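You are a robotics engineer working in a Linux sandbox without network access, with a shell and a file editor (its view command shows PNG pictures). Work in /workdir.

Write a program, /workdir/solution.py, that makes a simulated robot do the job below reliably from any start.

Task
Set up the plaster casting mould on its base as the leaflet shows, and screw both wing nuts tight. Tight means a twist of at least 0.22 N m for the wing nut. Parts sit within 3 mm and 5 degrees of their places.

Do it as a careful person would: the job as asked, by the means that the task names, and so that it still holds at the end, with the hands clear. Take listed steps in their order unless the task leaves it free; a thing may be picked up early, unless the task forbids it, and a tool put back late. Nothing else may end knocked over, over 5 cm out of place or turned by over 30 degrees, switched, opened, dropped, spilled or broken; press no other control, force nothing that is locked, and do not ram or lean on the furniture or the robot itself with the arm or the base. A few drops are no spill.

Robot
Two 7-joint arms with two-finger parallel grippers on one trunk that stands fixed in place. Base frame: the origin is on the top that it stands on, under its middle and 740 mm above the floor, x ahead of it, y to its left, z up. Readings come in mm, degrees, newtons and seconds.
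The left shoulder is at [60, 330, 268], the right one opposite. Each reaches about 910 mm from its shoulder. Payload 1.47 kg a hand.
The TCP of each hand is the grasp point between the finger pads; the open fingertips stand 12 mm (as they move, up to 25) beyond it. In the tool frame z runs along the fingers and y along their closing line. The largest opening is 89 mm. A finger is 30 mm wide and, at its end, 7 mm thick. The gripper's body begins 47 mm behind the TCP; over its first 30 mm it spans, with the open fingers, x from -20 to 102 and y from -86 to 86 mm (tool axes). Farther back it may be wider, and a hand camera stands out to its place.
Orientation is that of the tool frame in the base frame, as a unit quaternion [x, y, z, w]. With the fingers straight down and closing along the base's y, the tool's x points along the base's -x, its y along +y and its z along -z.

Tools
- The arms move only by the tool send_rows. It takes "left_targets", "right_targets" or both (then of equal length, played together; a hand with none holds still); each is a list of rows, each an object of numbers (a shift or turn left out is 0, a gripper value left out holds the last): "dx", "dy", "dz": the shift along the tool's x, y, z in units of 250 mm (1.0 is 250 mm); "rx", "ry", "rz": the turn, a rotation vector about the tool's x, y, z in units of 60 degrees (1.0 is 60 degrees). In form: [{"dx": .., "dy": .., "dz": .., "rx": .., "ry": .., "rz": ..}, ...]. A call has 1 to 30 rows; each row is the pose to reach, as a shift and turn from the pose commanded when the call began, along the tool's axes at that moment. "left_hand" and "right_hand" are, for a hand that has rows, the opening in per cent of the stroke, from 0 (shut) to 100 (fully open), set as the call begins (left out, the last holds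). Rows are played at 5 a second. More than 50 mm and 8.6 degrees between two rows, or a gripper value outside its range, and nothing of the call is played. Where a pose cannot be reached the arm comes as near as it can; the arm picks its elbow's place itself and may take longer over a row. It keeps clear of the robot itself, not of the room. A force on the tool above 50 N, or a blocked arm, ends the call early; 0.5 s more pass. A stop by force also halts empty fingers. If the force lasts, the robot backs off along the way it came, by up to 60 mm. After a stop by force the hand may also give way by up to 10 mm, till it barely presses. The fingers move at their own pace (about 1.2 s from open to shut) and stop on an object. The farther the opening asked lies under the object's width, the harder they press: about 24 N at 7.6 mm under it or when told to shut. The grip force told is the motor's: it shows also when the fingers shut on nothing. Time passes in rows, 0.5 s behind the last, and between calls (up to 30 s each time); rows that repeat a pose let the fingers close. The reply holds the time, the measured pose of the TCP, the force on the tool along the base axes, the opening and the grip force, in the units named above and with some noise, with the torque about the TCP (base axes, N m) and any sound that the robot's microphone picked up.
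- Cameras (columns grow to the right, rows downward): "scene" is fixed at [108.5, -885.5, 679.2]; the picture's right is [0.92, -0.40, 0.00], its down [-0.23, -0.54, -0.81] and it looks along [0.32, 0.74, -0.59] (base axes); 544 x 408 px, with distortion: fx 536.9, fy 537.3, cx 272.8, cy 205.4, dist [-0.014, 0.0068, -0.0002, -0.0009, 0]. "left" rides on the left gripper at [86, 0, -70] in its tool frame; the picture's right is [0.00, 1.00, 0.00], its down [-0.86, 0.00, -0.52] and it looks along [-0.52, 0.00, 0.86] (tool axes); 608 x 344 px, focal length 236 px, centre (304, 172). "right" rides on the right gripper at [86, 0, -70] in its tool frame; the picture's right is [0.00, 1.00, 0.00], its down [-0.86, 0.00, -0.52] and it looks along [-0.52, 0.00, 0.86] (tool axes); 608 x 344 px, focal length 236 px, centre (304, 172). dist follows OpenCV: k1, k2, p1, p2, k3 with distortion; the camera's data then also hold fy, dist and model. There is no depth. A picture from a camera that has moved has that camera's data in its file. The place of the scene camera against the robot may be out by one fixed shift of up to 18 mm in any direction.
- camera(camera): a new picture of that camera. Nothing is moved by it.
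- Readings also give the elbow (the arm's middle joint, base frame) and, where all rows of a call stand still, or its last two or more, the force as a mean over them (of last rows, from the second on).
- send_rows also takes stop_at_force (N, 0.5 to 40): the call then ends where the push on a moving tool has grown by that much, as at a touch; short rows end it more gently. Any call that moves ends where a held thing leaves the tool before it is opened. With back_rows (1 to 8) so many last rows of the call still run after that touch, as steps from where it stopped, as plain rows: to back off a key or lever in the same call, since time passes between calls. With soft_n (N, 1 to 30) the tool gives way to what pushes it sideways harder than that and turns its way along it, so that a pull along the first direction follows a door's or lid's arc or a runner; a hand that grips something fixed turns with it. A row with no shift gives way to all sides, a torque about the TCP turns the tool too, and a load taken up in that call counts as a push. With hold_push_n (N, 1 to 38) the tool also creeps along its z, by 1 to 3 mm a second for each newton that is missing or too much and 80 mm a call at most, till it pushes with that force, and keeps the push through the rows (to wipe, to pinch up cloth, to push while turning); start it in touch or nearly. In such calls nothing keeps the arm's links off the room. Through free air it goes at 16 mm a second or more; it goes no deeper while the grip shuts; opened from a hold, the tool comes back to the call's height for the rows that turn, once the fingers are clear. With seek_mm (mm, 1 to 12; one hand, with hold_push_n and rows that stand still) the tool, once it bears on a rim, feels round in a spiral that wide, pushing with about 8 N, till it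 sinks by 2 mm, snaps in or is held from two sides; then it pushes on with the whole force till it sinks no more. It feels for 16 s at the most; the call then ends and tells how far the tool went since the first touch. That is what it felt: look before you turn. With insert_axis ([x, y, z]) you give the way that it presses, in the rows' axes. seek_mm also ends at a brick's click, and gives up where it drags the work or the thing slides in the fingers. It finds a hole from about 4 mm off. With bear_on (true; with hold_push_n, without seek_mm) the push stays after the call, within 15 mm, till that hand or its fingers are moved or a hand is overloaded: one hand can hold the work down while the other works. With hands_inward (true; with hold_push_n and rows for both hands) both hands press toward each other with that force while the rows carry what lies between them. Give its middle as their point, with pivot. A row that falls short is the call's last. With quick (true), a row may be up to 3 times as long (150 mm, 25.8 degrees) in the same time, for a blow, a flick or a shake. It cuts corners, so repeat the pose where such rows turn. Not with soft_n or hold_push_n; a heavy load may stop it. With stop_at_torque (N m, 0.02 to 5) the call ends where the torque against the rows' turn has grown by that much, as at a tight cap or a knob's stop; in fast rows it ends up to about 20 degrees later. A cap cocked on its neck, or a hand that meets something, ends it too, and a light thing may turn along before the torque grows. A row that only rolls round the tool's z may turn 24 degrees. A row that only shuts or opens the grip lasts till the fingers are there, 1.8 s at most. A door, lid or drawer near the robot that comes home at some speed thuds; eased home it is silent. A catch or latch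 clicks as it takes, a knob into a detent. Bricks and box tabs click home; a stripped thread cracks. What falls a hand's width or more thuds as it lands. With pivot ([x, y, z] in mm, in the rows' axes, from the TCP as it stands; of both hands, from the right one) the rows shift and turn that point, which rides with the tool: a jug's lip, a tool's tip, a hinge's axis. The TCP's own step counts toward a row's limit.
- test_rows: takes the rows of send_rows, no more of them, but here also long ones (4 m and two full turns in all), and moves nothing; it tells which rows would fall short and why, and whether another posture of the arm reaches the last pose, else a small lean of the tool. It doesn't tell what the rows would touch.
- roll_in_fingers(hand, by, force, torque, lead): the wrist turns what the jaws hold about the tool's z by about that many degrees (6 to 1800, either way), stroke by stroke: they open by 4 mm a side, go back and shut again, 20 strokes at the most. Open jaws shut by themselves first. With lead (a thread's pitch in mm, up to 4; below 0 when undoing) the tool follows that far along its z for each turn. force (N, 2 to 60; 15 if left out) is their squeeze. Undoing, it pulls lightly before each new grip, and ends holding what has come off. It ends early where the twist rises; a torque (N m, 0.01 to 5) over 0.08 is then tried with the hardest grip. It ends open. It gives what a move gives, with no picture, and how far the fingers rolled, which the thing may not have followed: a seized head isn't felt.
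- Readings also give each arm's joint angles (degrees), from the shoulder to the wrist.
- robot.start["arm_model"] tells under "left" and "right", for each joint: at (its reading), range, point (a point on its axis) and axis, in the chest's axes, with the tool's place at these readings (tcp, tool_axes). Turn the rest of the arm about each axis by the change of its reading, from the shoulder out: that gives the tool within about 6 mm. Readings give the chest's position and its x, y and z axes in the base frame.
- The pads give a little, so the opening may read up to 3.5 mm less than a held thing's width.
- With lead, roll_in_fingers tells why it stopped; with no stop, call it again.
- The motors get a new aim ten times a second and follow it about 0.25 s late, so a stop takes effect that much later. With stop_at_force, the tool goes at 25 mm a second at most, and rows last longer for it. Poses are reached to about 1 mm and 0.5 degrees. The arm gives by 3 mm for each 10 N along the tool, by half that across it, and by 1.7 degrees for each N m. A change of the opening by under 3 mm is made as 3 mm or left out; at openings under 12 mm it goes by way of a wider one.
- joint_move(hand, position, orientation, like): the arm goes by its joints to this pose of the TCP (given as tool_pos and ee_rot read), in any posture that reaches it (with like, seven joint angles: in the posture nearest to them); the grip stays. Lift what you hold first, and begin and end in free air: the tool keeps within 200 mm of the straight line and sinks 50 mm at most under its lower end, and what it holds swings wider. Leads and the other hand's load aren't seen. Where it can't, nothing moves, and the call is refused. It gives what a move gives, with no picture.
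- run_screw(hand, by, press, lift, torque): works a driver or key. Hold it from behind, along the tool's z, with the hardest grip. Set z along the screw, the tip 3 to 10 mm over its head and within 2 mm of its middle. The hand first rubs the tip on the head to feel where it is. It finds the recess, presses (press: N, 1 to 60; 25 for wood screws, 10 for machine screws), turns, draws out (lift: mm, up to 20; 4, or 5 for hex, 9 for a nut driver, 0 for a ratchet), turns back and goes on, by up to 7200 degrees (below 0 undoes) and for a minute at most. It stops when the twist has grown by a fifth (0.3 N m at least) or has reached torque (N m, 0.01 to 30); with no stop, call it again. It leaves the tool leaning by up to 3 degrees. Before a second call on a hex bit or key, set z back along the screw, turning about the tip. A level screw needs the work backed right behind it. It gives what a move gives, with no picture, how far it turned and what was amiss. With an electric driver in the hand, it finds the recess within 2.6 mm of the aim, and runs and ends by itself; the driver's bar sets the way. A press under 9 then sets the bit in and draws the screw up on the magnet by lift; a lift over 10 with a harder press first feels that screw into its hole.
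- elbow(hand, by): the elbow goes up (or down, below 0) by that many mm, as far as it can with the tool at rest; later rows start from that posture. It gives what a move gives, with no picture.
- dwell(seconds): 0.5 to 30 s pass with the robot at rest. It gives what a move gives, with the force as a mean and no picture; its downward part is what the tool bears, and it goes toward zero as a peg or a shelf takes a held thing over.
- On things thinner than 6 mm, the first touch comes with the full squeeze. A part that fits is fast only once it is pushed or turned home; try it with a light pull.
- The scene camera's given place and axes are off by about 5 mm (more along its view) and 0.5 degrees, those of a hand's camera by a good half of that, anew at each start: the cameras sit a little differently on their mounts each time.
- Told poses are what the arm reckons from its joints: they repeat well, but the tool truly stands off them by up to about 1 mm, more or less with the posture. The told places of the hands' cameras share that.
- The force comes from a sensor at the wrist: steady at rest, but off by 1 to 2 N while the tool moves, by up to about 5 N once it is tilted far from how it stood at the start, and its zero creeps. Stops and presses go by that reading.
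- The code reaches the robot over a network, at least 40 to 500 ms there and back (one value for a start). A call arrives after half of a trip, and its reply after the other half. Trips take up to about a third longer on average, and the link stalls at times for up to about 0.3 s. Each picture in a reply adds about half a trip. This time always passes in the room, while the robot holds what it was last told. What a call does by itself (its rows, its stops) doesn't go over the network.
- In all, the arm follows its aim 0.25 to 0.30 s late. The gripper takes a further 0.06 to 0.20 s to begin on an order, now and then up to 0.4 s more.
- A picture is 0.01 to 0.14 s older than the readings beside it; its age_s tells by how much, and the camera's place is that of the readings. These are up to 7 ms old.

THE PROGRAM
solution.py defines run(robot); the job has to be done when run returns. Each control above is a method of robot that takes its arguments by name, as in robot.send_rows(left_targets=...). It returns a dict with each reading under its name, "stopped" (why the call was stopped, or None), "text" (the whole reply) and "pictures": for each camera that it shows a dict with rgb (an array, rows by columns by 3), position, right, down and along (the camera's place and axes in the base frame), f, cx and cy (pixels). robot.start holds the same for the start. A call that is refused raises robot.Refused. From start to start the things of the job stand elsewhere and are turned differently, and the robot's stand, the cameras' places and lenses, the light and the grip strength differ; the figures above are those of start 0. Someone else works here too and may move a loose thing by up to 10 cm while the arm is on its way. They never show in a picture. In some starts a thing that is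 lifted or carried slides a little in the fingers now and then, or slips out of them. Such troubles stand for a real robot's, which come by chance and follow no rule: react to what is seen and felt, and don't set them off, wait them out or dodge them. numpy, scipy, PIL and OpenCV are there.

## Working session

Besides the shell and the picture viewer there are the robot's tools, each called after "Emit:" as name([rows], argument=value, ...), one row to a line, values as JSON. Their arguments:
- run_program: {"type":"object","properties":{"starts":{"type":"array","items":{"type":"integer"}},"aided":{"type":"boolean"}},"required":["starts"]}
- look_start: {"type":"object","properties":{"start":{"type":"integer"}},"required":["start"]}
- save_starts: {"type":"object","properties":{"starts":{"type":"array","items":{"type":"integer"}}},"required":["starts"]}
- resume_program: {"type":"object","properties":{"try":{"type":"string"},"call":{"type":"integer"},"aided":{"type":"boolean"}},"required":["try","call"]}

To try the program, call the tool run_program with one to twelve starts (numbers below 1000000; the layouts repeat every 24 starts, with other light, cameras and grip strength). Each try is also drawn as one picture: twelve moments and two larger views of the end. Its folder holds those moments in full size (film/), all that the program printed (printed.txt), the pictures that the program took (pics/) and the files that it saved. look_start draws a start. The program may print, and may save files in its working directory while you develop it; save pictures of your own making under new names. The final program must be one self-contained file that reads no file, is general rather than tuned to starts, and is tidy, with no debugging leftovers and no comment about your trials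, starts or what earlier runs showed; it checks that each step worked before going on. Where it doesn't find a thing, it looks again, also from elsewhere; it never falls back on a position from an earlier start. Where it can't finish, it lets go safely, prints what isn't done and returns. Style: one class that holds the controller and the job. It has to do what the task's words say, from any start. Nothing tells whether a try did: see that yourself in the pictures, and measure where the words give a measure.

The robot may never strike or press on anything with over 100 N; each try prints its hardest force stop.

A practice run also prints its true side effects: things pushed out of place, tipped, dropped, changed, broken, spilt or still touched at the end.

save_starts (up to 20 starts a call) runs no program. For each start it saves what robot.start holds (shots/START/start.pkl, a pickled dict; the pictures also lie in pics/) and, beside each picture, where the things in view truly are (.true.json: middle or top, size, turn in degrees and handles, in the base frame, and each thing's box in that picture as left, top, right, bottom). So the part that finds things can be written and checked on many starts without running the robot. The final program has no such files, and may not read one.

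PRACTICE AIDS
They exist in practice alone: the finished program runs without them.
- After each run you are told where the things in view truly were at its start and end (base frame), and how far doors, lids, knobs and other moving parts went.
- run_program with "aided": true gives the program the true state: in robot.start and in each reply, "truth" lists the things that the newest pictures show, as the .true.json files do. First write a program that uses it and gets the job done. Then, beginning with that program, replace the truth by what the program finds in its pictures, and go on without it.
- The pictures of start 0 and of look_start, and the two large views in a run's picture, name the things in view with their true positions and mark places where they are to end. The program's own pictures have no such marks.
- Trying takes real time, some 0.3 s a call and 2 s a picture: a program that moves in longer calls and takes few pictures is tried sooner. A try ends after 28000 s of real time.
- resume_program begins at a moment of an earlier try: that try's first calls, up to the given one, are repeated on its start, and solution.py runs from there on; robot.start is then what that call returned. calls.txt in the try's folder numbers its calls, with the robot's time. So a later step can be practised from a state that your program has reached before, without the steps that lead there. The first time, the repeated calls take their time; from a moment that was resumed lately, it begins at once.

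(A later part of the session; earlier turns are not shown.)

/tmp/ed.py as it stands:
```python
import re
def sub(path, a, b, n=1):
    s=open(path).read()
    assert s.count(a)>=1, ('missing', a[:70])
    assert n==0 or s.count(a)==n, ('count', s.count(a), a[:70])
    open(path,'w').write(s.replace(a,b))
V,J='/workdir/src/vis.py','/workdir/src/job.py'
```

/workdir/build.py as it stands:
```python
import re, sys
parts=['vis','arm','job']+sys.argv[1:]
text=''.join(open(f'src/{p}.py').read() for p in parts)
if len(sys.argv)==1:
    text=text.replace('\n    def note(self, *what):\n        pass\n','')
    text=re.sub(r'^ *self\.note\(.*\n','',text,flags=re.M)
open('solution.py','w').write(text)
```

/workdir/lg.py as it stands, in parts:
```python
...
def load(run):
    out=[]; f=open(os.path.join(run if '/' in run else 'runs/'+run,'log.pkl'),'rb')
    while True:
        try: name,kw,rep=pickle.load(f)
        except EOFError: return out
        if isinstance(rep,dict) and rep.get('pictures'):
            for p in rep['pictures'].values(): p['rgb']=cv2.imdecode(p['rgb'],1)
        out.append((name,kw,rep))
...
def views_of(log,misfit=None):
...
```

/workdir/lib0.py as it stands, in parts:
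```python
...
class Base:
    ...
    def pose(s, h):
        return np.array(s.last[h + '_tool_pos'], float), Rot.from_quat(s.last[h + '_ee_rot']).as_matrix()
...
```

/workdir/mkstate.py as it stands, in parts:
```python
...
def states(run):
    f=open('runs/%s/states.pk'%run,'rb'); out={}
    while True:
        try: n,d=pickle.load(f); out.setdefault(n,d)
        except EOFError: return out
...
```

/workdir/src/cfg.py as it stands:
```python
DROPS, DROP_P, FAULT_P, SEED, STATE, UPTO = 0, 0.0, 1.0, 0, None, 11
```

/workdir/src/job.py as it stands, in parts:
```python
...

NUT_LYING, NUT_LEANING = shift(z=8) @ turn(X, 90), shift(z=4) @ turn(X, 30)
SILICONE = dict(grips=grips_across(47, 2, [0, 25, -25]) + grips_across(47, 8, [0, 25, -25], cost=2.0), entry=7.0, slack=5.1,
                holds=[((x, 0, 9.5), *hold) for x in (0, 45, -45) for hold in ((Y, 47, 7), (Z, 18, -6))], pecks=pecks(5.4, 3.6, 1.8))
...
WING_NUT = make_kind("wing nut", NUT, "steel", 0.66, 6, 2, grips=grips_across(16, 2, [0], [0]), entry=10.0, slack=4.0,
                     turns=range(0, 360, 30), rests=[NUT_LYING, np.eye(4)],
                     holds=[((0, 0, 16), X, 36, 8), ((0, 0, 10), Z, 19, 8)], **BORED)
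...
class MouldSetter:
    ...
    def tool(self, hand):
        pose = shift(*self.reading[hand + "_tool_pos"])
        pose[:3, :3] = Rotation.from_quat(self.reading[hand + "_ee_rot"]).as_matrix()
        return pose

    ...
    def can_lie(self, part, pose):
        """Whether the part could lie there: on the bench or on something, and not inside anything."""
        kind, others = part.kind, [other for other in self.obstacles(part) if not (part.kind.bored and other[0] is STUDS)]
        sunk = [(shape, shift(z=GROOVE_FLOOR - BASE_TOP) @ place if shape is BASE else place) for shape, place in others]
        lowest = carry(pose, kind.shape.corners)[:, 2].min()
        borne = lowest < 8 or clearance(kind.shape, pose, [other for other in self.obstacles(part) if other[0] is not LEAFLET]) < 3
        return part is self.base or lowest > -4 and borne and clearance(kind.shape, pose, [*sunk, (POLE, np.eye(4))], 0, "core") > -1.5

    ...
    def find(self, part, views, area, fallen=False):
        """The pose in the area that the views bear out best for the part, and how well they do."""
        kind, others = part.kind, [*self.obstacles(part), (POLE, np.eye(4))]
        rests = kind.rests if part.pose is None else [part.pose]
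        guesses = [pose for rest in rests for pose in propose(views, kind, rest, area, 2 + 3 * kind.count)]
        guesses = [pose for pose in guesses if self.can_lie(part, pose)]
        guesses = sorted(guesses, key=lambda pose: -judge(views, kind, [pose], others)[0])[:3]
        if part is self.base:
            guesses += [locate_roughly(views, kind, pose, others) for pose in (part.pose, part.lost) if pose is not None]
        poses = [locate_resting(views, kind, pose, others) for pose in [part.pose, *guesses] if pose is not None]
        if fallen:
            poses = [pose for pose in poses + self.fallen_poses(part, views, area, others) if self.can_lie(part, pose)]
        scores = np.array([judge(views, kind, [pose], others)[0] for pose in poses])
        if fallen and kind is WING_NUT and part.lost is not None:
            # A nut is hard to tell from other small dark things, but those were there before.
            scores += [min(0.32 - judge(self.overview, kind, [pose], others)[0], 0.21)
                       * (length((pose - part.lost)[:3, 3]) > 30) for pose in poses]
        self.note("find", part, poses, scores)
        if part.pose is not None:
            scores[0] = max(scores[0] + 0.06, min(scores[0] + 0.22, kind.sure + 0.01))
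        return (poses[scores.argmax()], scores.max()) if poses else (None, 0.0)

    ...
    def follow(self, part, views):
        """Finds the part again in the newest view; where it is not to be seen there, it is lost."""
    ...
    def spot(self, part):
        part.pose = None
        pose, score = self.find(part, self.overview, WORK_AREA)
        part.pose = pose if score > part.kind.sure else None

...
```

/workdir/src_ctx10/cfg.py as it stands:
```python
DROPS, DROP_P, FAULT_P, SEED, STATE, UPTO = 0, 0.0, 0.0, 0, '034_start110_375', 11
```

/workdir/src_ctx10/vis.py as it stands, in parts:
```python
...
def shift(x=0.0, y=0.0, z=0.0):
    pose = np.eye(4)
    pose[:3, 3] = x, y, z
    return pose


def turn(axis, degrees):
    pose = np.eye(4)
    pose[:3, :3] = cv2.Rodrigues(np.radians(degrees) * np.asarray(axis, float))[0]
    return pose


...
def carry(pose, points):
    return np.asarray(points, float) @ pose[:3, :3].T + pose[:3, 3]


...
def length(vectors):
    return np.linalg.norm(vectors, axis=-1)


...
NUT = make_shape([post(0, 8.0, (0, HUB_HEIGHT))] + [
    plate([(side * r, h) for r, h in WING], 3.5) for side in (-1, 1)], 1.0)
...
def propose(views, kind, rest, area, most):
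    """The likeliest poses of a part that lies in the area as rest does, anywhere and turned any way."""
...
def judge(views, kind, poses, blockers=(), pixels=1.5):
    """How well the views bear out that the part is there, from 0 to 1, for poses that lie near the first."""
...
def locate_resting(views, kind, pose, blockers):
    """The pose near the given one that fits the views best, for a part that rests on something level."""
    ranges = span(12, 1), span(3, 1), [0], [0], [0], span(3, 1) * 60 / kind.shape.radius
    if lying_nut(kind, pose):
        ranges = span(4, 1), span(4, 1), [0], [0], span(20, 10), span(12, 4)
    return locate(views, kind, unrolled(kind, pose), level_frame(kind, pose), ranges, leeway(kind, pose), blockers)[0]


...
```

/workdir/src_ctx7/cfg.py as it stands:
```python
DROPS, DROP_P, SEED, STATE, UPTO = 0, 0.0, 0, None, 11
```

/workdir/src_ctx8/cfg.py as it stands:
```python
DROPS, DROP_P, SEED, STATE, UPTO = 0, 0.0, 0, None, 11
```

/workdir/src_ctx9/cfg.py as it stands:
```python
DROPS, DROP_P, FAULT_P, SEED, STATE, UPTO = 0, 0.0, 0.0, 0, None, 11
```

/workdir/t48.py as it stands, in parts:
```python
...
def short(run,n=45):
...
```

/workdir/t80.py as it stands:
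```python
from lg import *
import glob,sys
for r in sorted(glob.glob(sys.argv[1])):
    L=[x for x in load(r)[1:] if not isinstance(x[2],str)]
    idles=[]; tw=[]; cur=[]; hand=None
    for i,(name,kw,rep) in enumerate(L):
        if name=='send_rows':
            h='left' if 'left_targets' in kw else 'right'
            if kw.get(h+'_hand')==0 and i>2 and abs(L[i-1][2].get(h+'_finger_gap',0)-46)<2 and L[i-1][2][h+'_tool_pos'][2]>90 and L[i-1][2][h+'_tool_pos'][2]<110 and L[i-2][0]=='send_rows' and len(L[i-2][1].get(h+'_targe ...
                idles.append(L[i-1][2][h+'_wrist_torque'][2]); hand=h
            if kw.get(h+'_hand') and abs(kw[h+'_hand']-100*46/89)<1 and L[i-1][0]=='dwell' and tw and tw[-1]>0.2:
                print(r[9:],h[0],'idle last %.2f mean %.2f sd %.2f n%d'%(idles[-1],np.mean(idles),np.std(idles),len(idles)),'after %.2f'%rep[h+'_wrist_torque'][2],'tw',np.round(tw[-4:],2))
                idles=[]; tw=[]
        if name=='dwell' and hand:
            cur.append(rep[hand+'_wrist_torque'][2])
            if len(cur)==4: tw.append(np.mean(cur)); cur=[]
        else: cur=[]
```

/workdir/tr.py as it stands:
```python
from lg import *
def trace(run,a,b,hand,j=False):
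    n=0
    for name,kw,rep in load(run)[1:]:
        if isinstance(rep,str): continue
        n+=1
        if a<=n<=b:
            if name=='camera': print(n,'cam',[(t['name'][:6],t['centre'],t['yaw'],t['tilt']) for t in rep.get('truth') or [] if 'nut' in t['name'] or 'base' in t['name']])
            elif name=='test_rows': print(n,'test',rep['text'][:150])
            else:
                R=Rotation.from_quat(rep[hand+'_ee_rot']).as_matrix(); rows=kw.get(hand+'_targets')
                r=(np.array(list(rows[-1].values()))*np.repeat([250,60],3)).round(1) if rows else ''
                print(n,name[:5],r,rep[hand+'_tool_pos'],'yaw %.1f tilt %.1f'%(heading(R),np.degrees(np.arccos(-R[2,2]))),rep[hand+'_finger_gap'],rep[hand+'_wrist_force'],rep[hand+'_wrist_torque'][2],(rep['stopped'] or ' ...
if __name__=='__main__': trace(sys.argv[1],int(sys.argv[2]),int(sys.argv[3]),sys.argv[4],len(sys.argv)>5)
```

```bash
cd /workdir; export OMP_NUM_THREADS=1 OPENBLAS_NUM_THREADS=1; python - <<'E'
exec(open('/tmp/ed.py').read())
sub(J,'''NUT_LYING, NUT_LEANING = shift(z=8) @ turn(X, 90), shift(z=4) @ turn(X, 30)
''','''NUT_LEANING, NUT_LYING, NUT_ON_WINGS = (shift(z=z) @ turn(X, tilt) for z, tilt in ((4, 30), (8, 90), (12, 121)))
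''')
sub(J,'rests=[NUT_LYING, np.eye(4)],','rests=[NUT_LYING, NUT_ON_WINGS, np.eye(4)],')
E
cat > t81.py <<'E'
from lg import *
# for every picture with a loose nut near the fingers: score of each rest hypothesis
import re
for run in sys.argv[1:]:
    L=load(run); f=open(run+'/states.pk','rb'); st=pickle.load(f)[1]
    job,V=views_of(L,st['misfit']); out=[]
    txt=open(run+'/log.txt').read()
    ns=[int(m) for m in re.findall(r'#(\d+) +follow.*wing nut',txt)]+[int(m) for m in re.findall(r'#(\d+) FIND wing nut',txt)]
    for v in V:
        if v.n not in ns: continue
        T=[t for t in v.truth if 'nut' in t['name'] and t['centre'][2]<15]
        if not T: continue
        t=min(T,key=lambda t:length(np.array(t['centre'][:2])-v.tool[:2,3]))
        if length(np.array(t['centre'][:2])-v.tool[:2,3])>60: continue
        area=np.array([np.array(t['centre'][:2])-30,np.array(t['centre'][:2])+30]); sc=[]
        for rest in WING_NUT.rests:
            g=propose([v],WING_NUT,rest,area,4)
            g=sorted(g,key=lambda p:-judge([v],WING_NUT,[p])[0])[:3]
            sc.append(max([judge([v],WING_NUT,[locate_resting([v],WING_NUT,p,[])])[0] for p in g],default=0))
        print(run[5:],v.n,'z%.0f'%v.tool[2,3],'tilt',t['tilt'],np.round(sc,2),'' if [90,121,0][int(np.argmax(sc))]==min([90,121,0],key=lambda a:abs(a-t['tilt'])) else 'WRONG')
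E
(timeout 500 python t81.py runs/043_start164 runs/043_start16[0-2] runs/042_start12* > /tmp/o1 2>&1 &  timeout 500 python t81.py runs/042_start13* > /tmp/o2 2>&1; wait); cat /tmp/o1 /tmp/o2 | awk '{k=$3" "$4" "$5; n[k]++} END{for(k in n) print k,n[k]}' | sort | head -30; grep -h -E "WRONG|tilt 1[12]" /tmp/o1 /tmp/o2; grep -h "tilt 9" /tmp/o1 /tmp/o2 | sed 's/[][]/ /g' | awk '{print $6-$7}' | sort -n | head -8 | tr '\n' ' '
```

```text
z209 tilt 0 1
z209 tilt 90 3
z210 tilt 0 15
z210 tilt 90 14
z211 tilt 0 1
z60 tilt 90 4
z61 tilt 90 13
z64 tilt 0 3
z65 tilt 0 10
z66 tilt 0 1
042_start135 277 z60 tilt 90 [0.7  0.7  0.43] WRONG
042_start139 395 z61 tilt 90 [0.69 0.7  0.4 ] WRONG
-0.01 0 0 0.01 0.02 0.03 0.03 0.03 
```

```bash
cd /workdir; export OMP_NUM_THREADS=1 OPENBLAS_NUM_THREADS=1; tail -5 /tmp/o1 | cut -c1-200; grep -h "tilt 9" /tmp/o2 | sed 's/[][]/ /g' | awk '{printf "%s %.2f, ", $3, $6-$7}'
```

```text
z210 0.07, z61 0.05, z210 0.01, z61 0.03, z210 0.06, z61 0.00, z210 0.05, z61 0.08, z209 0.02, z60 0.05, z209 0.05, z61 0.06, z210 0.19, z61 0.31, z210 0.12, z60 0.00, z210 0.06, z60 0.09, z210 0.07, z61 0.09, z210 0.15, z61 0.17, z210 0.03, z61 0.08, z209 0.03, z61 0.09, z210 0.07, z60 0.04, z210 0.05, z61 0.06, z210 0.03, z61 0.06, z210 0.09, z61 -0.01, 
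```

```bash
cd /workdir; export OMP_NUM_THREADS=1 OPENBLAS_NUM_THREADS=1; free -g | head -2; timeout 500 python t81.py runs/043_start164 2>&1 | tail -20 | cut -c1-200
```

```text
               total        used        free      shared  buff/cache   available
Mem:               3           0           3           0           0           3
043_start164 273 z209 tilt 90 [0.71 0.65 0.54] 
043_start164 275 z60 tilt 90 [0.74 0.67 0.44] 
043_start164 292 z210 tilt 0 [0.44 0.47 0.78] 
043_start164 294 z65 tilt 0 [0.45 0.43 0.76] 
043_start164 431 z210 tilt 90 [0.73 0.66 0.57] 
043_start164 452 z210 tilt 121 [0.62 0.75 0.46] 
043_start164 454 z62 tilt 121 [0.59 0.8  0.44] 
043_start164 471 z209 tilt 121 [0.62 0.7  0.45] 
043_start164 473 z61 tilt 121 [0.58 0.76 0.39] 
043_start164 490 z209 tilt 121 [0.48 0.53 0.42] 
043_start164 520 z210 tilt 121 [0.48 0.47 0.42] WRONG
043_start164 522 z64 tilt 121 [0.38 0.47 0.43] 
043_start164 540 z210 tilt 90 [0.68 0.64 0.43] 
043_start164 542 z61 tilt 90 [0.7  0.63 0.48] 
043_start164 559 z210 tilt 0 [0.44 0.44 0.7 ] 
043_start164 562 z209 tilt 0 [0.38 0.36 0.71] 
043_start164 564 z64 tilt 0 [0.44 0.34 0.71] 
```

```bash
cd /workdir; export OMP_NUM_THREADS=1 OPENBLAS_NUM_THREADS=1; python - <<'E'
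exec(open('/tmp/ed.py').read())
sub(J,'''        rests = kind.rests if part.pose is None else [part.pose]
        guesses = [pose for rest in rests for pose in propose(views, kind, rest, area, 2 + 3 * kind.count)]
        guesses = [pose for pose in guesses if self.can_lie(part, pose)]
        guesses = sorted(guesses, key=lambda pose: -judge(views, kind, [pose], others)[0])[:3]
''','''        guesses = []
        for rest in kind.rests if part.pose is None or kind is WING_NUT else [part.pose]:
            poses = [pose for pose in propose(views, kind, rest, area, 2 + 3 * kind.count) if self.can_lie(part, pose)]
            guesses += sorted(poses, key=lambda pose: -judge(views, kind, [pose], others)[0])[:3]
''')
sub(J,'''        if fallen and kind is WING_NUT and part.lost is not None:
''','''        if kind is WING_NUT:
            scores -= [0.04 * (pose[2, 2] < -0.3) for pose in poses]  # it seldom comes to rest on its wings
        if fallen and kind is WING_NUT and part.lost is not None:
''')
E
sed -n '/^def staged/,/^def /p' lg.py; ls data | head -30; cat t76.py | head -40
```

```text
def staged(run):
    """a job after take_stock, cached"""
    log=load(run); job,V=views_of(log); job.overview=V[:6]; f='data/stock_%s.pk'%os.path.basename(run)
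    if not os.path.exists(f):
        calib(job,V)
        job.fixtures=[(LEAFLET,p) for p in find_leaflets(V[:6])]
        job.spot(job.base)
        for part in job.parts: job.spot(part)
        pickle.dump((job.misfit,[p for s,p in job.fixtures],job.base.pose,[p.pose for p in job.parts]),open(f,'wb'))
    job.misfit,leaf,job.base.pose,P=pickle.load(open(f,'rb'))
    for v in V: v.pose=v.told@job.misfit[v.hand]
    for p,q in zip(job.parts,P): p.pose=q
    job.fixtures=[(LEAFLET,p) for p in leaf]+[(RACK, raised(p.pose, 0)) for p in job.parts if p.kind in (LONG, END) and p.pose is not None]
    return job,V
017_start1.pkl
017_start12.pkl
017_start5.pkl
017_start8.pkl
base_034_start111.pk
base_034_start112.pk
base_034_start114.pk
base_034_start117.pk
base_034_start119.pk
base_034_start126.pk
chain_boards.pk
chain_rest.pk
conf_028_start113.pk
conf_028_start124.pk
conf_031_start110.pk
conf_031_start111.pk
conf_031_start112.pk
conf_031_start126.pk
conf_031_start146.pk
conf_031_start148.pk
conf_031_start153.pk
conf_031_start155.pk
conf_033_start110.pk
conf_033_start111.pk
conf_033_start112.pk
conf_033_start114.pk
conf_033_start115.pk
conf_033_start116.pk
conf_033_start126.pk
conf_033_start153.pk
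from fl import *
for r in falls(sys.argv[1]):
    if r.part.kind not in (WING_NUT,FOOT): continue
    t0=time.time(); sc=[]; r.job.note=lambda w,p,poses,scores: sc.append((poses,scores.copy()))
    pose,score=r.job.find(r.part,r.views,WORK_AREA if r.point is None else around(shift(*r.point),170),r.part.kind is not FOOT)
    P,S=sc[0]; k=r.part.kind; out=[]; seen=[]
    for i in np.argsort(-S):
        c=carry(P[i],k.shape.middle)
        if any(length(c-s)<8 for s in seen) or len(seen)>2: continue
        seen.append(c); e=min([length(c-t['centre']) for t in r.truth]+[999])
        out.append('%s%s %.2f'%('*%.1f'%e if e<8 else '',c.round().astype(int),S[i]))
    print(r.name,k.name[:4],'S' if r.point is None else '','L' if r.part.lost is not None else '-',' '.join(out),'%.0fs'%(time.time()-t0),flush=True)
```

```bash
cd /workdir; export OMP_NUM_THREADS=1 OPENBLAS_NUM_THREADS=1; cat > t82.py <<'E'
from t48 import *
for run in sys.argv[1:]:
    st=pickle.load(open(run+'/states.pk','rb'))[1]
    job,V=views_of(short(run,40),st['misfit']); job.overview=V[:6]
    for p,(p.pose,p.seat,p.lost) in zip([job.base,*job.parts],st['parts']): pass
    job.fixtures=[(globals()[a],b) for a,b in st['fixtures'] if a=='LEAFLET']
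    nuts=[p for p in job.parts if p.kind is WING_NUT]; old=[p.pose for p in nuts]
    for p in nuts: p.pose=None
    T=[t for v in V[:6] for t in v.truth if 'nut' in t['name']]; out=[]
    job.note=lambda w,p,poses,scores: sc.append(scores.max())
    for p in nuts:
        sc=[]; job.spot(p)
        if p.pose is None: out.append('none %.2f'%sc[0]); continue
        c=carry(p.pose,NUT.middle); t=min(T,key=lambda t:length(c-t['centre']))
        out.append('e%.1f tilt %.0f/%d %.2f'%(length(c-t['centre']),np.degrees(np.arccos(p.pose[2,2])),t['tilt'],sc[0]))
    print(run[5:],' | '.join(out),'old',[o is not None for o in old],flush=True)
E
(timeout 550 python t82.py runs/040_* runs/043_start16[0-4] > /tmp/o1 2>&1 &  timeout 550 python t82.py runs/042_* runs/043_start165 > /tmp/o2 2>&1; wait); cat /tmp/o1 /tmp/o2 | cut -c1-120
```

```text
040_start110 e0.5 tilt 90/90 0.83 | e0.2 tilt 90/90 0.80 old [True, True]
040_start120 e0.9 tilt 90/90 0.82 | e1.0 tilt 90/90 0.80 old [True, True]
040_start121 e0.4 tilt 90/90 0.82 | e0.5 tilt 90/90 0.81 old [True, True]
040_start122 e0.6 tilt 90/90 0.82 | e0.4 tilt 90/90 0.82 old [True, True]
040_start123 e0.7 tilt 90/90 0.79 | e1.1 tilt 90/90 0.78 old [True, True]
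040_start128 e0.9 tilt 90/90 0.82 | e1.0 tilt 90/90 0.81 old [True, True]
040_start129 e1.0 tilt 90/90 0.79 | e1.9 tilt 90/90 0.76 old [True, True]
040_start130 e0.4 tilt 90/90 0.79 | e0.4 tilt 90/90 0.79 old [True, True]
043_start160 e1.3 tilt 90/90 0.80 | e0.7 tilt 90/90 0.80 old [True, True]
043_start161 e1.1 tilt 91/90 0.81 | e0.6 tilt 90/90 0.81 old [True, True]
043_start162 e1.9 tilt 90/90 0.79 | e1.7 tilt 90/90 0.74 old [True, True]
043_start163 e0.7 tilt 90/90 0.83 | e0.7 tilt 90/90 0.79 old [True, True]
043_start164 e1.4 tilt 90/90 0.80 | e1.0 tilt 90/90 0.79 old [True, True]
042_start125 e1.4 tilt 90/90 0.78 | e1.6 tilt 90/90 0.73 old [True, True]
042_start127 e0.8 tilt 90/90 0.81 | e1.5 tilt 90/90 0.77 old [True, True]
042_start131 e1.1 tilt 90/90 0.77 | e0.4 tilt 90/90 0.76 old [True, True]
042_start132 e1.1 tilt 90/90 0.82 | e1.1 tilt 90/90 0.81 old [True, True]
042_start133 e0.9 tilt 90/90 0.82 | e0.9 tilt 90/90 0.82 old [True, True]
042_start135 e0.8 tilt 90/90 0.81 | e0.7 tilt 90/90 0.79 old [True, True]
042_start136 e0.7 tilt 90/90 0.83 | e0.5 tilt 90/90 0.82 old [True, True]
042_start137 e0.2 tilt 90/90 0.82 | e0.6 tilt 90/90 0.80 old [True, True]
042_start139 e0.6 tilt 90/90 0.81 | e0.7 tilt 90/90 0.76 old [True, True]
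042_start142 e1.7 tilt 90/90 0.79 | e1.0 tilt 90/90 0.79 old [True, True]
042_start150 e1.5 tilt 90/90 0.78 | e1.4 tilt 90/90 0.75 old [True, True]
042_start172 e0.6 tilt 90/90 0.80 | e0.8 tilt 90/90 0.79 old [True, True]
043_start165 e0.4 tilt 90/90 0.82 | e0.4 tilt 90/90 0.80 old [True, True]
```

```bash
cd /workdir; echo "DROPS, DROP_P, FAULT_P, SEED, STATE, UPTO = 2, 0.25, 0.0, 0, None, 11" > src/cfg.py; python build.py dev cfg main
```

```text
(no output)
```

Emit:
run_program(starts=[174,175,176,177,178,179,180,181], aided=true)

```text
start 174: the program ran to its end; ended at 1470 s after 691 calls; force stops 0; side effects: none; picture: runs/044_start174/film.png
truly, at the start (base frame, mm): mould base middle [224.0, -51.0, 44.0], turned -22.0 degrees; pink bead mould middle [307.0, 238.0, 10.0], turned -2.0 degrees; blue dentil mould middle [175.0, 136.0, 10.0], turned -13.0 degrees; long board middle [417.0, -115.0, 31.0], turned -90.0 degrees; long board middle [457.0, -115.0, 31.0], turned -90.0 degrees; long board middle [497.0, -115.0, 31.0], turned -90.0 degrees; end board middle [280.0, -304.0, 28.0], turned 0.0 degrees; clamp block middle [445.0, -314.0, 27.0], turned 48.0 degrees; end board middle [280.0, -346.0, 28.0], turned 0.0 degrees; clamp block middle [192.0, -254.0, 27.0], turned 23.0 degrees; wing nut middle [473.0, 96.0, 8.0], turned -147.0 degrees; wing nut middle [344.0, -223.0, 8.0], turned 169.0 degrees; mould leaflet middle [621.0, -95.0, 133.0], turned -90.0 degrees
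truly, at the end (base frame, mm): mould base middle [225.0, -50.0, 44.0], turned -22.0 degrees; pink bead mould middle [213.0, -77.0, 28.0], turned 158.0 degrees; blue dentil mould middle [235.0, -23.0, 28.0], turned 158.0 degrees; long board middle [224.0, -49.0, 38.0], turned -22.0 degrees; long board middle [203.0, -103.0, 38.0], turned 158.0 degrees; long board middle [246.0, 5.0, 38.0], turned 158.0 degrees; end board middle [290.0, -76.0, 40.0], turned 68.0 degrees; clamp block middle [314.0, -86.0, 45.0], turned 158.0 degrees; end board middle [159.0, -22.0, 40.0], turned 68.0 degrees; clamp block middle [135.0, -14.0, 45.0], turned -23.0 degrees; wing nut middle [328.0, -92.0, 82.0], turned 55.0 degrees; wing nut middle [121.0, -8.0, 82.0], turned 26.0 degrees; switch leaflet middle [624.0, 540.0, 133.0], turned -90.0 degrees
END t 1469.6 real 1315 cpu 304 setbacks 4 drops 2 The mould is set up and both wing nuts are tight.

start 175: the program ran to its end; ended at 1247 s after 619 calls; force stops 0; side effects: none; picture: runs/044_start175/film.png
truly, at the start (base frame, mm): mould base middle [237.0, -166.0, 44.0], turned -87.0 degrees; pink bead mould middle [228.0, 21.0, 10.0], turned -3.0 degrees; blue dentil mould middle [179.0, 141.0, 10.0], turned -80.0 degrees; long board middle [417.0, -165.0, 31.0], turned -90.0 degrees; long board middle [457.0, -165.0, 31.0], turned -90.0 degrees; long board middle [497.0, -165.0, 31.0], turned -90.0 degrees; end board middle [280.0, -354.0, 28.0], turned 0.0 degrees; clamp block middle [423.0, -338.0, 27.0], turned 114.0 degrees; end board middle [280.0, -396.0, 28.0], turned 0.0 degrees; clamp block middle [478.0, -443.0, 27.0], turned 57.0 degrees; wing nut middle [370.0, -45.0, 8.0], turned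 -124.0 degrees; wing nut middle [383.0, 119.0, 8.0], turned 153.0 degrees; mould leaflet middle [618.0, -155.0, 133.0], turned -91.0 degrees
truly, at the end (base frame, mm): mould base middle [235.0, -171.0, 44.0], turned -86.0 degrees; pink bead mould middle [206.0, -173.0, 28.0], turned -85.0 degrees; blue dentil mould middle [264.0, -169.0, 28.0], turned -86.0 degrees; long board middle [235.0, -171.0, 38.0], turned -85.0 degrees; long board middle [177.0, -175.0, 38.0], turned -86.0 degrees; long board middle [293.0, -167.0, 38.0], turned 94.0 degrees; end board middle [229.0, -100.0, 40.0], turned 4.0 degrees; clamp block middle [243.0, -267.0, 45.0], turned 94.0 degrees; end board middle [240.0, -242.0, 40.0], turned 4.0 degrees; clamp block middle [228.0, -75.0, 45.0], turned -85.0 degrees; wing nut middle [243.0, -283.0, 82.0], turned -129.0 degrees; wing nut middle [226.0, -60.0, 82.0], turned 95.0 degrees; dimmer knob middle [320.0, 294.0, 7.0], turned -90.0 degrees; dimmer knob middle [260.0, 294.0, 7.0], turned -90.0 degrees; cover plate middle [447.0, 487.0, 10.0], turned -90.0 degrees; dimmer knob middle [320.0, 240.0, 7.0], turned -90.0 degrees
END t 1247.2 real 1151 cpu 207 setbacks 1 drops 2 The mould is set up and both wing nuts are tight.

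start 176: the program ran to its end; ended at 1146 s after 571 calls; force stops 0; side effects: none; picture: runs/044_start176/film.png
truly, at the start (base frame, mm): mould base middle [273.0, -283.0, 44.0], turned -91.0 degrees; pink bead mould middle [469.0, -55.0, 10.0], turned 107.0 degrees; blue dentil mould middle [224.0, -21.0, 10.0], turned -25.0 degrees; long board middle [417.0, -265.0, 31.0], turned -90.0 degrees; long board middle [457.0, -265.0, 31.0], turned -90.0 degrees; long board middle [497.0, -265.0, 31.0], turned -90.0 degrees; end board middle [280.0, -454.0, 28.0], turned 0.0 degrees; clamp block middle [265.0, -554.0, 27.0], turned -23.0 degrees; end board middle [280.0, -496.0, 28.0], turned 0.0 degrees; clamp block middle [481.0, -499.0, 27.0], turned -140.0 degrees; wing nut middle [298.0, 70.0, 8.0], turned -43.0 degrees; wing nut middle [357.0, 63.0, 8.0], turned -129.0 degrees; mould leaflet middle [624.0, -265.0, 133.0], turned -90.0 degrees; dimmer knob middle [320.0, 140.0, 7.0], turned -90.0 degrees; dimmer knob middle [260.0, 140.0, 7.0], turned -90.0 degrees; dimmer knob middle [320.0, 194.0, 7.0], turned -90.0 degrees
truly, at the end (base frame, mm): mould base middle [271.0, -282.0, 44.0], turned -92.0 degrees; pink bead mould middle [242.0, -282.0, 28.0], turned 89.0 degrees; blue dentil mould middle [300.0, -283.0, 28.0], turned 89.0 degrees; long board middle [271.0, -282.0, 38.0], turned -91.0 degrees; long board middle [329.0, -284.0, 38.0], turned 88.0 degrees; long board middle [213.0, -281.0, 38.0], turned -91.0 degrees; end board middle [272.0, -212.0, 40.0], turned -1.0 degrees; clamp block middle [274.0, -186.0, 45.0], turned -92.0 degrees; end board middle [269.0, -352.0, 40.0], turned -2.0 degrees; clamp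 block middle [269.0, -379.0, 45.0], turned 89.0 degrees; wing nut middle [268.0, -394.0, 82.0], turned 167.0 degrees; wing nut middle [274.0, -170.0, 82.0], turned 44.0 degrees; grid frame middle [363.0, 394.0, 4.0], turned -90.0 degrees; cover plate middle [447.0, 387.0, 10.0], turned -90.0 degrees; dimmer module middle [359.0, 602.0, 22.0], turned -90.0 degrees; dimmer module middle [225.0, 602.0, 22.0], turned -90.0 degrees
END t 1146.0 real 1072 cpu 166 setbacks 1 drops 2 The mould is set up and both wing nuts are tight.

start 177: the program ran to its end; ended at 1372 s after 600 calls; force stops 0; side effects: none; picture: runs/044_start177/film.png
truly, at the start (base frame, mm): mould base middle [219.0, -106.0, 44.0], turned 163.0 degrees; pink bead mould middle [249.0, 72.0, 10.0], turned 8.0 degrees; blue dentil mould middle [187.0, 220.0, 10.0], turned 89.0 degrees; long board middle [417.0, -115.0, 31.0], turned -90.0 degrees; long board middle [457.0, -115.0, 31.0], turned -90.0 degrees; long board middle [497.0, -115.0, 31.0], turned -90.0 degrees; end board middle [280.0, -304.0, 28.0], turned 0.0 degrees; clamp block middle [431.0, -298.0, 27.0], turned -32.0 degrees; end board middle [280.0, -346.0, 28.0], turned 0.0 degrees; clamp block middle [412.0, -388.0, 27.0], turned 159.0 degrees; wing nut middle [427.0, 30.0, 8.0], turned 93.0 degrees; wing nut middle [464.0, 143.0, 8.0], turned -134.0 degrees; mould leaflet middle [618.0, -92.0, 133.0], turned -88.0 degrees
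truly, at the end (base frame, mm): mould base middle [220.0, -107.0, 44.0], turned 163.0 degrees; pink bead mould middle [211.0, -136.0, 28.0], turned -17.0 degrees; blue dentil mould middle [228.0, -80.0, 28.0], turned 163.0 degrees; long board middle [220.0, -108.0, 38.0], turned 163.0 degrees; long board middle [237.0, -52.0, 38.0], turned -17.0 degrees; long board middle [203.0, -163.0, 38.0], turned 163.0 degrees; end board middle [287.0, -128.0, 40.0], turned 73.0 degrees; clamp block middle [312.0, -136.0, 45.0], turned 163.0 degrees; end board middle [153.0, -86.0, 40.0], turned 73.0 degrees; clamp block middle [127.0, -78.0, 45.0], turned -17.0 degrees; wing nut middle [113.0, -74.0, 82.0], turned -179.0 degrees; wing nut middle [327.0, -141.0, 82.0], turned -62.0 degrees; cover plate middle [447.0, 537.0, 10.0], turned -90.0 degrees; switch leaflet middle [624.0, 540.0, 133.0], turned -90.0 degrees
END t 1372.0 real 1219 cpu 203 setbacks 2 drops 2 The mould is set up and both wing nuts are tight.

start 178: the program ran to its end; ended at 1108 s after 560 calls; force stops 0; side effects: none; picture: runs/044_start178/film.png
truly, at the start (base frame, mm): mould base middle [272.0, -316.0, 44.0], turned -87.0 degrees; pink bead mould middle [360.0, -91.0, 10.0], turned 174.0 degrees; blue dentil mould middle [208.0, -39.0, 10.0], turned -171.0 degrees; long board middle [417.0, -315.0, 31.0], turned -90.0 degrees; long board middle [457.0, -315.0, 31.0], turned -90.0 degrees; long board middle [497.0, -315.0, 31.0], turned -90.0 degrees; end board middle [280.0, -504.0, 28.0], turned 0.0 degrees; clamp block middle [472.0, -588.0, 27.0], turned 24.0 degrees; end board middle [280.0, -546.0, 28.0], turned 0.0 degrees; clamp block middle [417.0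, -518.0, 27.0], turned 165.0 degrees; wing nut middle [374.0, 44.0, 8.0], turned 119.0 degrees; wing nut middle [276.0, 38.0, 8.0], turned -122.0 degrees; dimmer knob middle [320.0, 90.0, 7.0], turned -90.0 degrees; dimmer knob middle [260.0, 90.0, 7.0], turned -90.0 degrees; dimmer knob middle [320.0, 144.0, 7.0], turned -90.0 degrees; dimmer knob middle [260.0, 144.0, 7.0], turned -90.0 degrees
truly, at the end (base frame, mm): mould base middle [272.0, -315.0, 44.0], turned -88.0 degrees; pink bead mould middle [244.0, -316.0, 28.0], turned 92.0 degrees; blue dentil mould middle [302.0, -314.0, 28.0], turned -88.0 degrees; long board middle [331.0, -312.0, 38.0], turned -88.0 degrees; long board middle [215.0, -317.0, 38.0], turned -88.0 degrees; long board middle [273.0, -315.0, 38.0], turned 92.0 degrees; end board middle [275.0, -386.0, 40.0], turned -178.0 degrees; clamp block middle [276.0, -412.0, 45.0], turned 92.0 degrees; end board middle [270.0, -244.0, 40.0], turned -178.0 degrees; clamp block middle [269.0, -219.0, 45.0], turned -89.0 degrees; wing nut middle [268.0, -204.0, 82.0], turned -132.0 degrees; wing nut middle [277.0, -427.0, 82.0], turned -9.0 degrees; grid frame middle [363.0, 344.0, 4.0], turned -90.0 degrees; cover plate middle [447.0, 337.0, 10.0], turned -90.0 degrees; red switch middle [426.0, 552.0, 19.0], turned -90.0 degrees; orange indicator middle [426.0, 608.0, 19.0], turned -90.0 degrees
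END t 1107.7 real 1042 cpu 172 setbacks 1 drops 1 The mould is set up and both wing nuts are tight.

start 179: the program ran to its end; ended at 1325 s after 606 calls; force stops 0; side effects: none; picture: runs/044_start179/film.png
truly, at the start (base frame, mm): mould base middle [218.0, -80.0, 44.0], turned -10.0 degrees; pink bead mould middle [334.0, 84.0, 10.0], turned -5.0 degrees; long board middle [417.0, -115.0, 31.0], turned -90.0 degrees; long board middle [457.0, -115.0, 31.0], turned -90.0 degrees; long board middle [497.0, -115.0, 31.0], turned -90.0 degrees; end board middle [280.0, -304.0, 28.0], turned 0.0 degrees; clamp block middle [422.0, -325.0, 27.0], turned -157.0 degrees; end board middle [280.0, -346.0, 28.0], turned 0.0 degrees; clamp block middle [389.0, -394.0, 27.0], turned 48.0 degrees; wing nut middle [380.0, 185.0, 8.0], turned -90.0 degrees; wing nut middle [458.0, 90.0, 8.0], turned -11.0 degrees; mould leaflet middle [620.0, -95.0, 133.0], turned -90.0 degrees
truly, at the end (base frame, mm): mould base middle [216.0, -81.0, 44.0], turned -10.0 degrees; pink bead mould middle [211.0, -110.0, 28.0], turned -10.0 degrees; blue dentil mould middle [221.0, -53.0, 28.0], turned -10.0 degrees; long board middle [226.0, -24.0, 38.0], turned 170.0 degrees; long board middle [205.0, -138.0, 38.0], turned -10.0 degrees; long board middle [215.0, -81.0, 38.0], turned 170.0 degrees; end board middle [285.0, -94.0, 40.0], turned -100.0 degrees; clamp block middle [121.0, -64.0, 45.0], turned -10.0 degrees; end board middle [146.0, -68.0, 40.0], turned 80.0 degrees; clamp block middle [311.0, -98.0, 45.0], turned 171.0 degrees; wing nut middle [326.0, -101.0, 82.0], turned 4.0 degrees; wing nut middle [106.0, -62.0, 82.0], turned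 -173.0 degrees; cover plate middle [447.0, 537.0, 10.0], turned -90.0 degrees; switch leaflet middle [624.0, 540.0, 133.0], turned -90.0 degrees
END t 1325.0 real 1207 cpu 225 setbacks 3 drops 2 The mould is set up and both wing nuts are tight.

start 180: the program ran to its end; ended at 1411 s after 661 calls; force stops 0; side effects: none; picture: runs/044_start180/film.png
truly, at the start (base frame, mm): mould base middle [238.0, -119.0, 44.0], turned -95.0 degrees; pink bead mould middle [278.0, 67.0, 10.0], turned -2.0 degrees; blue dentil mould middle [225.0, 188.0, 10.0], turned 167.0 degrees; long board middle [417.0, -115.0, 31.0], turned -90.0 degrees; long board middle [457.0, -115.0, 31.0], turned -90.0 degrees; long board middle [497.0, -115.0, 31.0], turned -90.0 degrees; end board middle [280.0, -304.0, 28.0], turned 0.0 degrees; clamp block middle [379.0, -397.0, 27.0], turned 124.0 degrees; end board middle [280.0, -346.0, 28.0], turned 0.0 degrees; clamp block middle [452.0, -249.0, 27.0], turned 163.0 degrees; wing nut middle [484.0, 117.0, 8.0], turned 160.0 degrees; wing nut middle [419.0, 33.0, 8.0], turned 124.0 degrees; mould leaflet middle [624.0, -115.0, 133.0], turned -90.0 degrees; dimmer knob middle [320.0, 290.0, 7.0], turned -90.0 degrees; dimmer knob middle [260.0, 290.0, 7.0], turned -90.0 degrees
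truly, at the end (base frame, mm): mould base middle [239.0, -117.0, 44.0], turned -95.0 degrees; pink bead mould middle [210.0, -114.0, 28.0], turned -95.0 degrees; blue dentil mould middle [268.0, -120.0, 28.0], turned -95.0 degrees; long board middle [239.0, -116.0, 38.0], turned 85.0 degrees; long board middle [181.0, -111.0, 38.0], turned -95.0 degrees; long board middle [297.0, -121.0, 38.0], turned -95.0 degrees; end board middle [233.0, -186.0, 40.0], turned -5.0 degrees; clamp block middle [231.0, -213.0, 45.0], turned 84.0 degrees; end board middle [246.0, -46.0, 40.0], turned -5.0 degrees; clamp block middle [248.0, -20.0, 45.0], turned -95.0 degrees; wing nut middle [229.0, -228.0, 82.0], turned -128.0 degrees; wing nut middle [248.0, -5.0, 82.0], turned 99.0 degrees; dimmer knob middle [320.0, 344.0, 7.0], turned -90.0 degrees; dimmer knob middle [260.0, 344.0, 7.0], turned -90.0 degrees; dimmer knob middle [320.0, 290.0, 7.0], turned -90.0 degrees; dimmer knob middle [260.0, 290.0, 7.0], turned -90.0 degrees
END t 1411.1 real 1275 cpu 252 setbacks 5 drops 2 The mould is set up and both wing nuts are tight.

start 181: the program ran to its end; ended at 1270 s after 578 calls; force stops 0; side effects: none; picture: runs/044_start181/film.png
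truly, at the start (base frame, mm): mould base middle [257.0, -169.0, 44.0], turned 109.0 degrees; pink bead mould middle [265.0, 27.0, 10.0], turned 0.0 degrees; blue dentil mould middle [141.0, 140.0, 10.0], turned 108.0 degrees; long board middle [417.0, -165.0, 31.0], turned -90.0 degrees; long board middle [457.0, -165.0, 31.0], turned -90.0 degrees; long board middle [497.0, -165.0, 31.0], turned -90.0 degrees; end board middle [280.0, -354.0, 28.0], turned 0.0 degrees; clamp block middle [438.0, -306.0, 27.0], turned 170.0 degrees; end board middle [280.0, -396.0, 28.0], turned 0.0 degrees; clamp block middle [406.0, -436.0, 27.0], turned -166.0 degrees; wing nut middle [426.0, 82.0, 8.0], turned 21.0 degrees; wing nut middle [455.0, 196.0, 8.0], turned 13.0 degrees; mould leaflet middle [622.0, -164.0, 133.0], turned -89.0 degrees; dimmer knob middle [320.0, 240.0, 7.0], turned -90.0 degrees
truly, at the end (base frame, mm): mould base middle [257.0, -169.0, 44.0], turned 108.0 degrees; pink bead mould middle [229.0, -178.0, 28.0], turned 108.0 degrees; blue dentil mould middle [284.0, -160.0, 28.0], turned -72.0 degrees; long board middle [257.0, -169.0, 38.0], turned 108.0 degrees; long board middle [202.0, -188.0, 38.0], turned -72.0 degrees; long board middle [312.0, -151.0, 38.0], turned 108.0 degrees; end board middle [235.0, -102.0, 40.0], turned 19.0 degrees; clamp block middle [227.0, -77.0, 45.0], turned -72.0 degrees; end board middle [279.0, -235.0, 40.0], turned 19.0 degrees; clamp block middle [287.0, -260.0, 45.0], turned 108.0 degrees; wing nut middle [292.0, -275.0, 82.0], turned -116.0 degrees; wing nut middle [221.0, -63.0, 82.0], turned -116.0 degrees; dimmer knob middle [320.0, 294.0, 7.0], turned -90.0 degrees; cover plate middle [447.0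, 487.0, 10.0], turned -90.0 degrees; dimmer knob middle [320.0, 240.0, 7.0], turned -90.0 degrees; dimmer knob middle [260.0, 240.0, 7.0], turned -90.0 degrees
END t 1270.3 real 1133 cpu 187 setbacks 1 drops 2 The mould is set up and both wing nuts are tight.
```

```bash
cd /workdir; cp -r src src_ctx11; for r in runs/044_start*; do echo "== $r"; grep -E "Setback|INJECTED|HANDOVER" $r/log.txt | sed -E 's/ +/ /g' | cut -c1-110; done; python t80.py 'runs/044_*' | cut -d' ' -f1,2,10-
```

```text
== runs/044_start174
#152 INJECTED DROP long board [247.4 5.8 75.4 158.3]
Setback: the long board slipped out of the fingers
Setback: the clamp slipped out of the fingers
#277 HANDOVER 21 cost 15.4
#335 INJECTED DROP wing nut [ 346.9 110.5 49.6 -133.5]
Setback: the wing nut slipped out of the fingers
Setback: the wing nut is not to be seen
== runs/044_start175
#199 INJECTED DROP end board [ 272.8 -234.8 68.3 3.9]
#450 INJECTED DROP wing nut [233.2 -51.7 137.1 93.3]
Setback: the wing nut slipped out of the fingers
== runs/044_start176
#74 INJECTED DROP pink mould [ 242.7 -281.8 81.3 -90.9]
Setback: the pink mould slipped out of the fingers
#133 INJECTED DROP long board [ 212.2 -272.3 78.8 89.2]
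== runs/044_start177
#220 INJECTED DROP clamp [ 321.8 -139.9 149.6 -17.2]
Setback: the clamp slipped out of the fingers
#253 INJECTED DROP clamp [366.1 16.3 83.6 44.7]
Setback: the clamp slipped out of the fingers
== runs/044_start178
#203 INJECTED DROP clamp [ 278.2 -421.8 210.5 93. ]
Setback: the clamp slipped out of the fingers
== runs/044_start179
#107 INJECTED DROP long board [216.9 -83.1 93.6 170.2]
#139 INJECTED DROP long board [ 207.9 -140.6 102.9 169.9]
Setback: the long board slipped out of the fingers
Setback: the wing nut slipped out of the fingers
Setback: the wing nut slipped out of the fingers
== runs/044_start180
#52 INJECTED DROP blue mould [ 267.8 -122.5 43.7 85.1]
Setback: the pink mould slipped out of the fingers
Setback: the end board slipped out of the fingers
#319 INJECTED DROP wing nut [ 150.5 84.7 86.3 -134.2]
Setback: the wing nut slipped out of the fingers
Setback: no grip on the wing nut is within reach
Setback: no grip on the wing nut is within reach
== runs/044_start181
#95 INJECTED DROP long board [ 256.9 -168.7 66.9 108.4]
#142 INJECTED DROP long board [ 313.7 -149.6 93.9 -71.4]
Setback: the long board slipped out of the fingers
start174 l n12 after -0.02 tw [-0.04 -0.11  0.18  0.34]
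start174 l n12 after -0.02 tw [0.03 0.17 0.28 0.34]
start175 l n12 after -0.01 tw [0.01 0.24 0.3  0.36]
start175 r n12 after 0.02 tw [-0.06  0.29  0.31  0.36]
start176 r n12 after -0.01 tw [0.21 0.24 0.31 0.31]
start176 r n12 after -0.01 tw [0.2  0.27 0.3  0.34]
start177 r n12 after 0.01 tw [-0.07  0.22  0.26  0.38]
start177 l n12 after -0.02 tw [-0.1   0.2   0.27  0.3 ]
start178 r n12 after -0.01 tw [-0.12  0.26  0.28  0.31]
start178 r n12 after -0.01 tw [-0.08  0.24  0.28  0.3 ]
start179 l n12 after 0.01 tw [0.14 0.27 0.2  0.4 ]
start179 l n12 after 0.02 tw [-0.08  0.34  0.31  0.3 ]
start180 r n12 after -0.02 tw [0.18 0.25 0.24 0.29]
start180 r n12 after 0.00 tw [0.22 0.22 0.32 0.37]
start181 r n12 after 0.01 tw [0.19 0.3  0.29 0.36]
start181 r n12 after 0.01 tw [0.22 0.24 0.33 0.36]
```

```bash
cd /workdir; grep -v -E "stroke|twist" runs/044_start180/log.txt | sed -n '/#319 INJECTED/,$p' | sed -E 's/ +/ /g' | cut -c1-150 | head -32; echo; grep -v -E "stroke|twist" runs/044_start174/log.txt | sed -n '/#335 INJECTED/,$p' | sed -E 's/ +/ /g' | cut -c1-150 | head -16; python tr.py 044_start180 320 360 left 2>/dev/null | grep cam | cut -c1-200 | sed -n '1p;7p;13p';  python tr.py 044_start174 336 400 left 2>/dev/null | grep cam | cut -c1-200 | sed -n '1p;7p;13p;20p'
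```

```text
#319 INJECTED DROP wing nut [ 150.5 84.7 86.3 -134.2]
#322 LOSE wing nut [145.6 79.9 64.2 -44.9]
Setback: the wing nut slipped out of the fingers
#337 FIND wing nut [ 156.4 103.2 8.4 -104. ] tilt94 0.97 [0.97 0.97]
TAKE wing nut left grip [ -0. 17. 16. -69. 69. 69.] gap 58 cost 6.7 #337
#341 follow [479.2 106.6 8. 160.5] 0.01 wing nut [0.8 0.79 0.69]
#343 follow [479.5 106.6 8. 161. ] -0.01 wing nut [0.76 0.76 0.64]
#350 held [ 0.1 0.1 -0. -0. 0. 0.9]
#352 held [ 0.1 0.2 -0. -0. 0. 0. ]
TAKE wing nut right grip [-0. 0. 27. 0. -0. 0.] gap 38 cost 11.8 #356
#361 follow [404.2 105.1 0. 179. ] 0.41 wing nut [0.74 0.68 0.48]
#363 follow [404.3 105.2 0. 178.6] -0.00 wing nut [0.72 0.72 0.4 ]
#370 held [-0.6 0.2 -0. 0. 0. -1. ]
#370 follow [ 238.9 -116.9 0.7 85.1] -0.00 base [0.76 0.76 0.16]
#372 held [ 0. -0.2 -0. 0. 0. 0.5]
#372 follow [ 238.9 -116.9 0.7 85.2] 0.00 base [0.79 0.79 0.21]
#374 peck short -0.8 [-0.3, -1.0, 0.9]
#472 follow [ 239.1 -117. 0.7 85.3] -0.01 base [0.79 0.79 0.41]
#472 LOSE wing nut [ 156.4 103.2 8.4 -104. ]
Setback: no grip on the wing nut is within reach
#487 FIND wing nut [ 156.3 103.3 8.4 -104.7] tilt93 0.77 [0.77 0.77]
#487 LOSE wing nut [ 156.3 103.3 8.4 -104.7]
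Setback: no grip on the wing nut is within reach
 REFUSED joint_move it found no way there; nothing moved
#500 FIND wing nut [156.5 103.1 7.9 74.6] tilt89 0.79 [0.78 0.78]
TAKE wing nut left grip [ -0. 17. 16. -69. 69. 70.] gap 58 cost 5.4 #500
#504 follow [156.9 102.5 7.9 76.6] -0.01 wing nut [0.74 0.73 0.64]
#506 follow [156.5 103.9 8. 72.7] 0.05 wing nut [0.73 0.73 0.62]
#513 held [ 1. 0.8 -0. -0. 0. 1. ]
#515 held [ 0.2 0.1 -0. -0. 0. 1. ]
TAKE wing nut left grip [-0. 0. 27. 0. -0. 0.] gap 38 cost 6.1 #519
#523 follow [403.5 107.4 0. 162.8] 0.41 wing nut [0.72 0.49 0.45]

#335 INJECTED DROP wing nut [ 346.9 110.5 49.6 -133.5]
#338 LOSE wing nut [342. 105.8 29. -45.1]
Setback: the wing nut slipped out of the fingers
#352 FIND base [224.7 -51. 0.7 158.5] tilt0 0.82 [0.82 0.32]
#352 FIND wing nut [119.4 -0. 73.5 48.4] tilt27 0.63 [0.63 0.61]
#366 FIND wing nut [121.5 -17. 90.4 44.4] tilt143 0.55 [0.4 0.4]
#376 FIND base [223.9 -50.1 0.6 158.4] tilt0 0.79 [0.79 0.28]
#376 FIND wing nut [325.7 -86.2 85.7 -99.1] tilt140 0.58 [0.51 0.46]
Setback: the wing nut is not to be seen
#389 FIND base [224.5 -51.1 0.6 158.5] tilt0 0.81 [0.81 0.32]
#389 FIND wing nut [352.7 122.8 -0. 133.8] tilt0 0.64 [0.63 0.63]
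#402 FIND wing nut [349.1 118.2 11.9 150.8] tilt120 0.59 [0.52 0.4 ]
#415 FIND wing nut [350.2 117.7 13. 151.3] tilt121 0.64 [0.63 0.61]
TAKE wing nut left grip [ -0. 17. 16. -69. 69. 69.] gap 58 cost 4.8 #415
#419 follow [ 478.5 86.5 7.9 -147.8] -0.00 wing nut [0.77 0.77 0.68]
#421 FIND wing nut [ 479. 87.2 8. -147.4] tilt90 0.64 [0.62 0.53]
327 cam [('mould ', [239.0, -118.0, 44.0], -95.0, 0), ('wing n', [484.0, 117.0, 8.0], 160.0, 90), ('wing n', [167.0, 101.0, 8.0], -106.0, 90)]
341 cam [('mould ', [239.0, -118.0, 44.0], -95.0, 0), ('wing n', [484.0, 117.0, 8.0], 160.0, 90), ('wing n', [167.0, 101.0, 8.0], -106.0, 90)]
342 cam [('mould ', [225.0, -50.0, 44.0], -22.0, 0), ('wing n', [473.0, 96.0, 8.0], -147.0, 90), ('wing n', [355.0, 126.0, 7.0], -28.0, 121)]
354 cam [('mould ', [225.0, -50.0, 44.0], -22.0, 0), ('wing n', [473.0, 96.0, 8.0], -147.0, 90), ('wing n', [355.0, 126.0, 7.0], -28.0, 121)]
368 cam [('mould ', [225.0, -50.0, 44.0], -22.0, 0), ('wing n', [473.0, 96.0, 8.0], -147.0, 90), ('wing n', [355.0, 126.0, 7.0], -28.0, 121)]
383 cam [('mould ', [225.0, -50.0, 44.0], -22.0, 0), ('wing n', [473.0, 96.0, 8.0], -147.0, 90), ('wing n', [355.0, 126.0, 7.0], -28.0, 121)]
```

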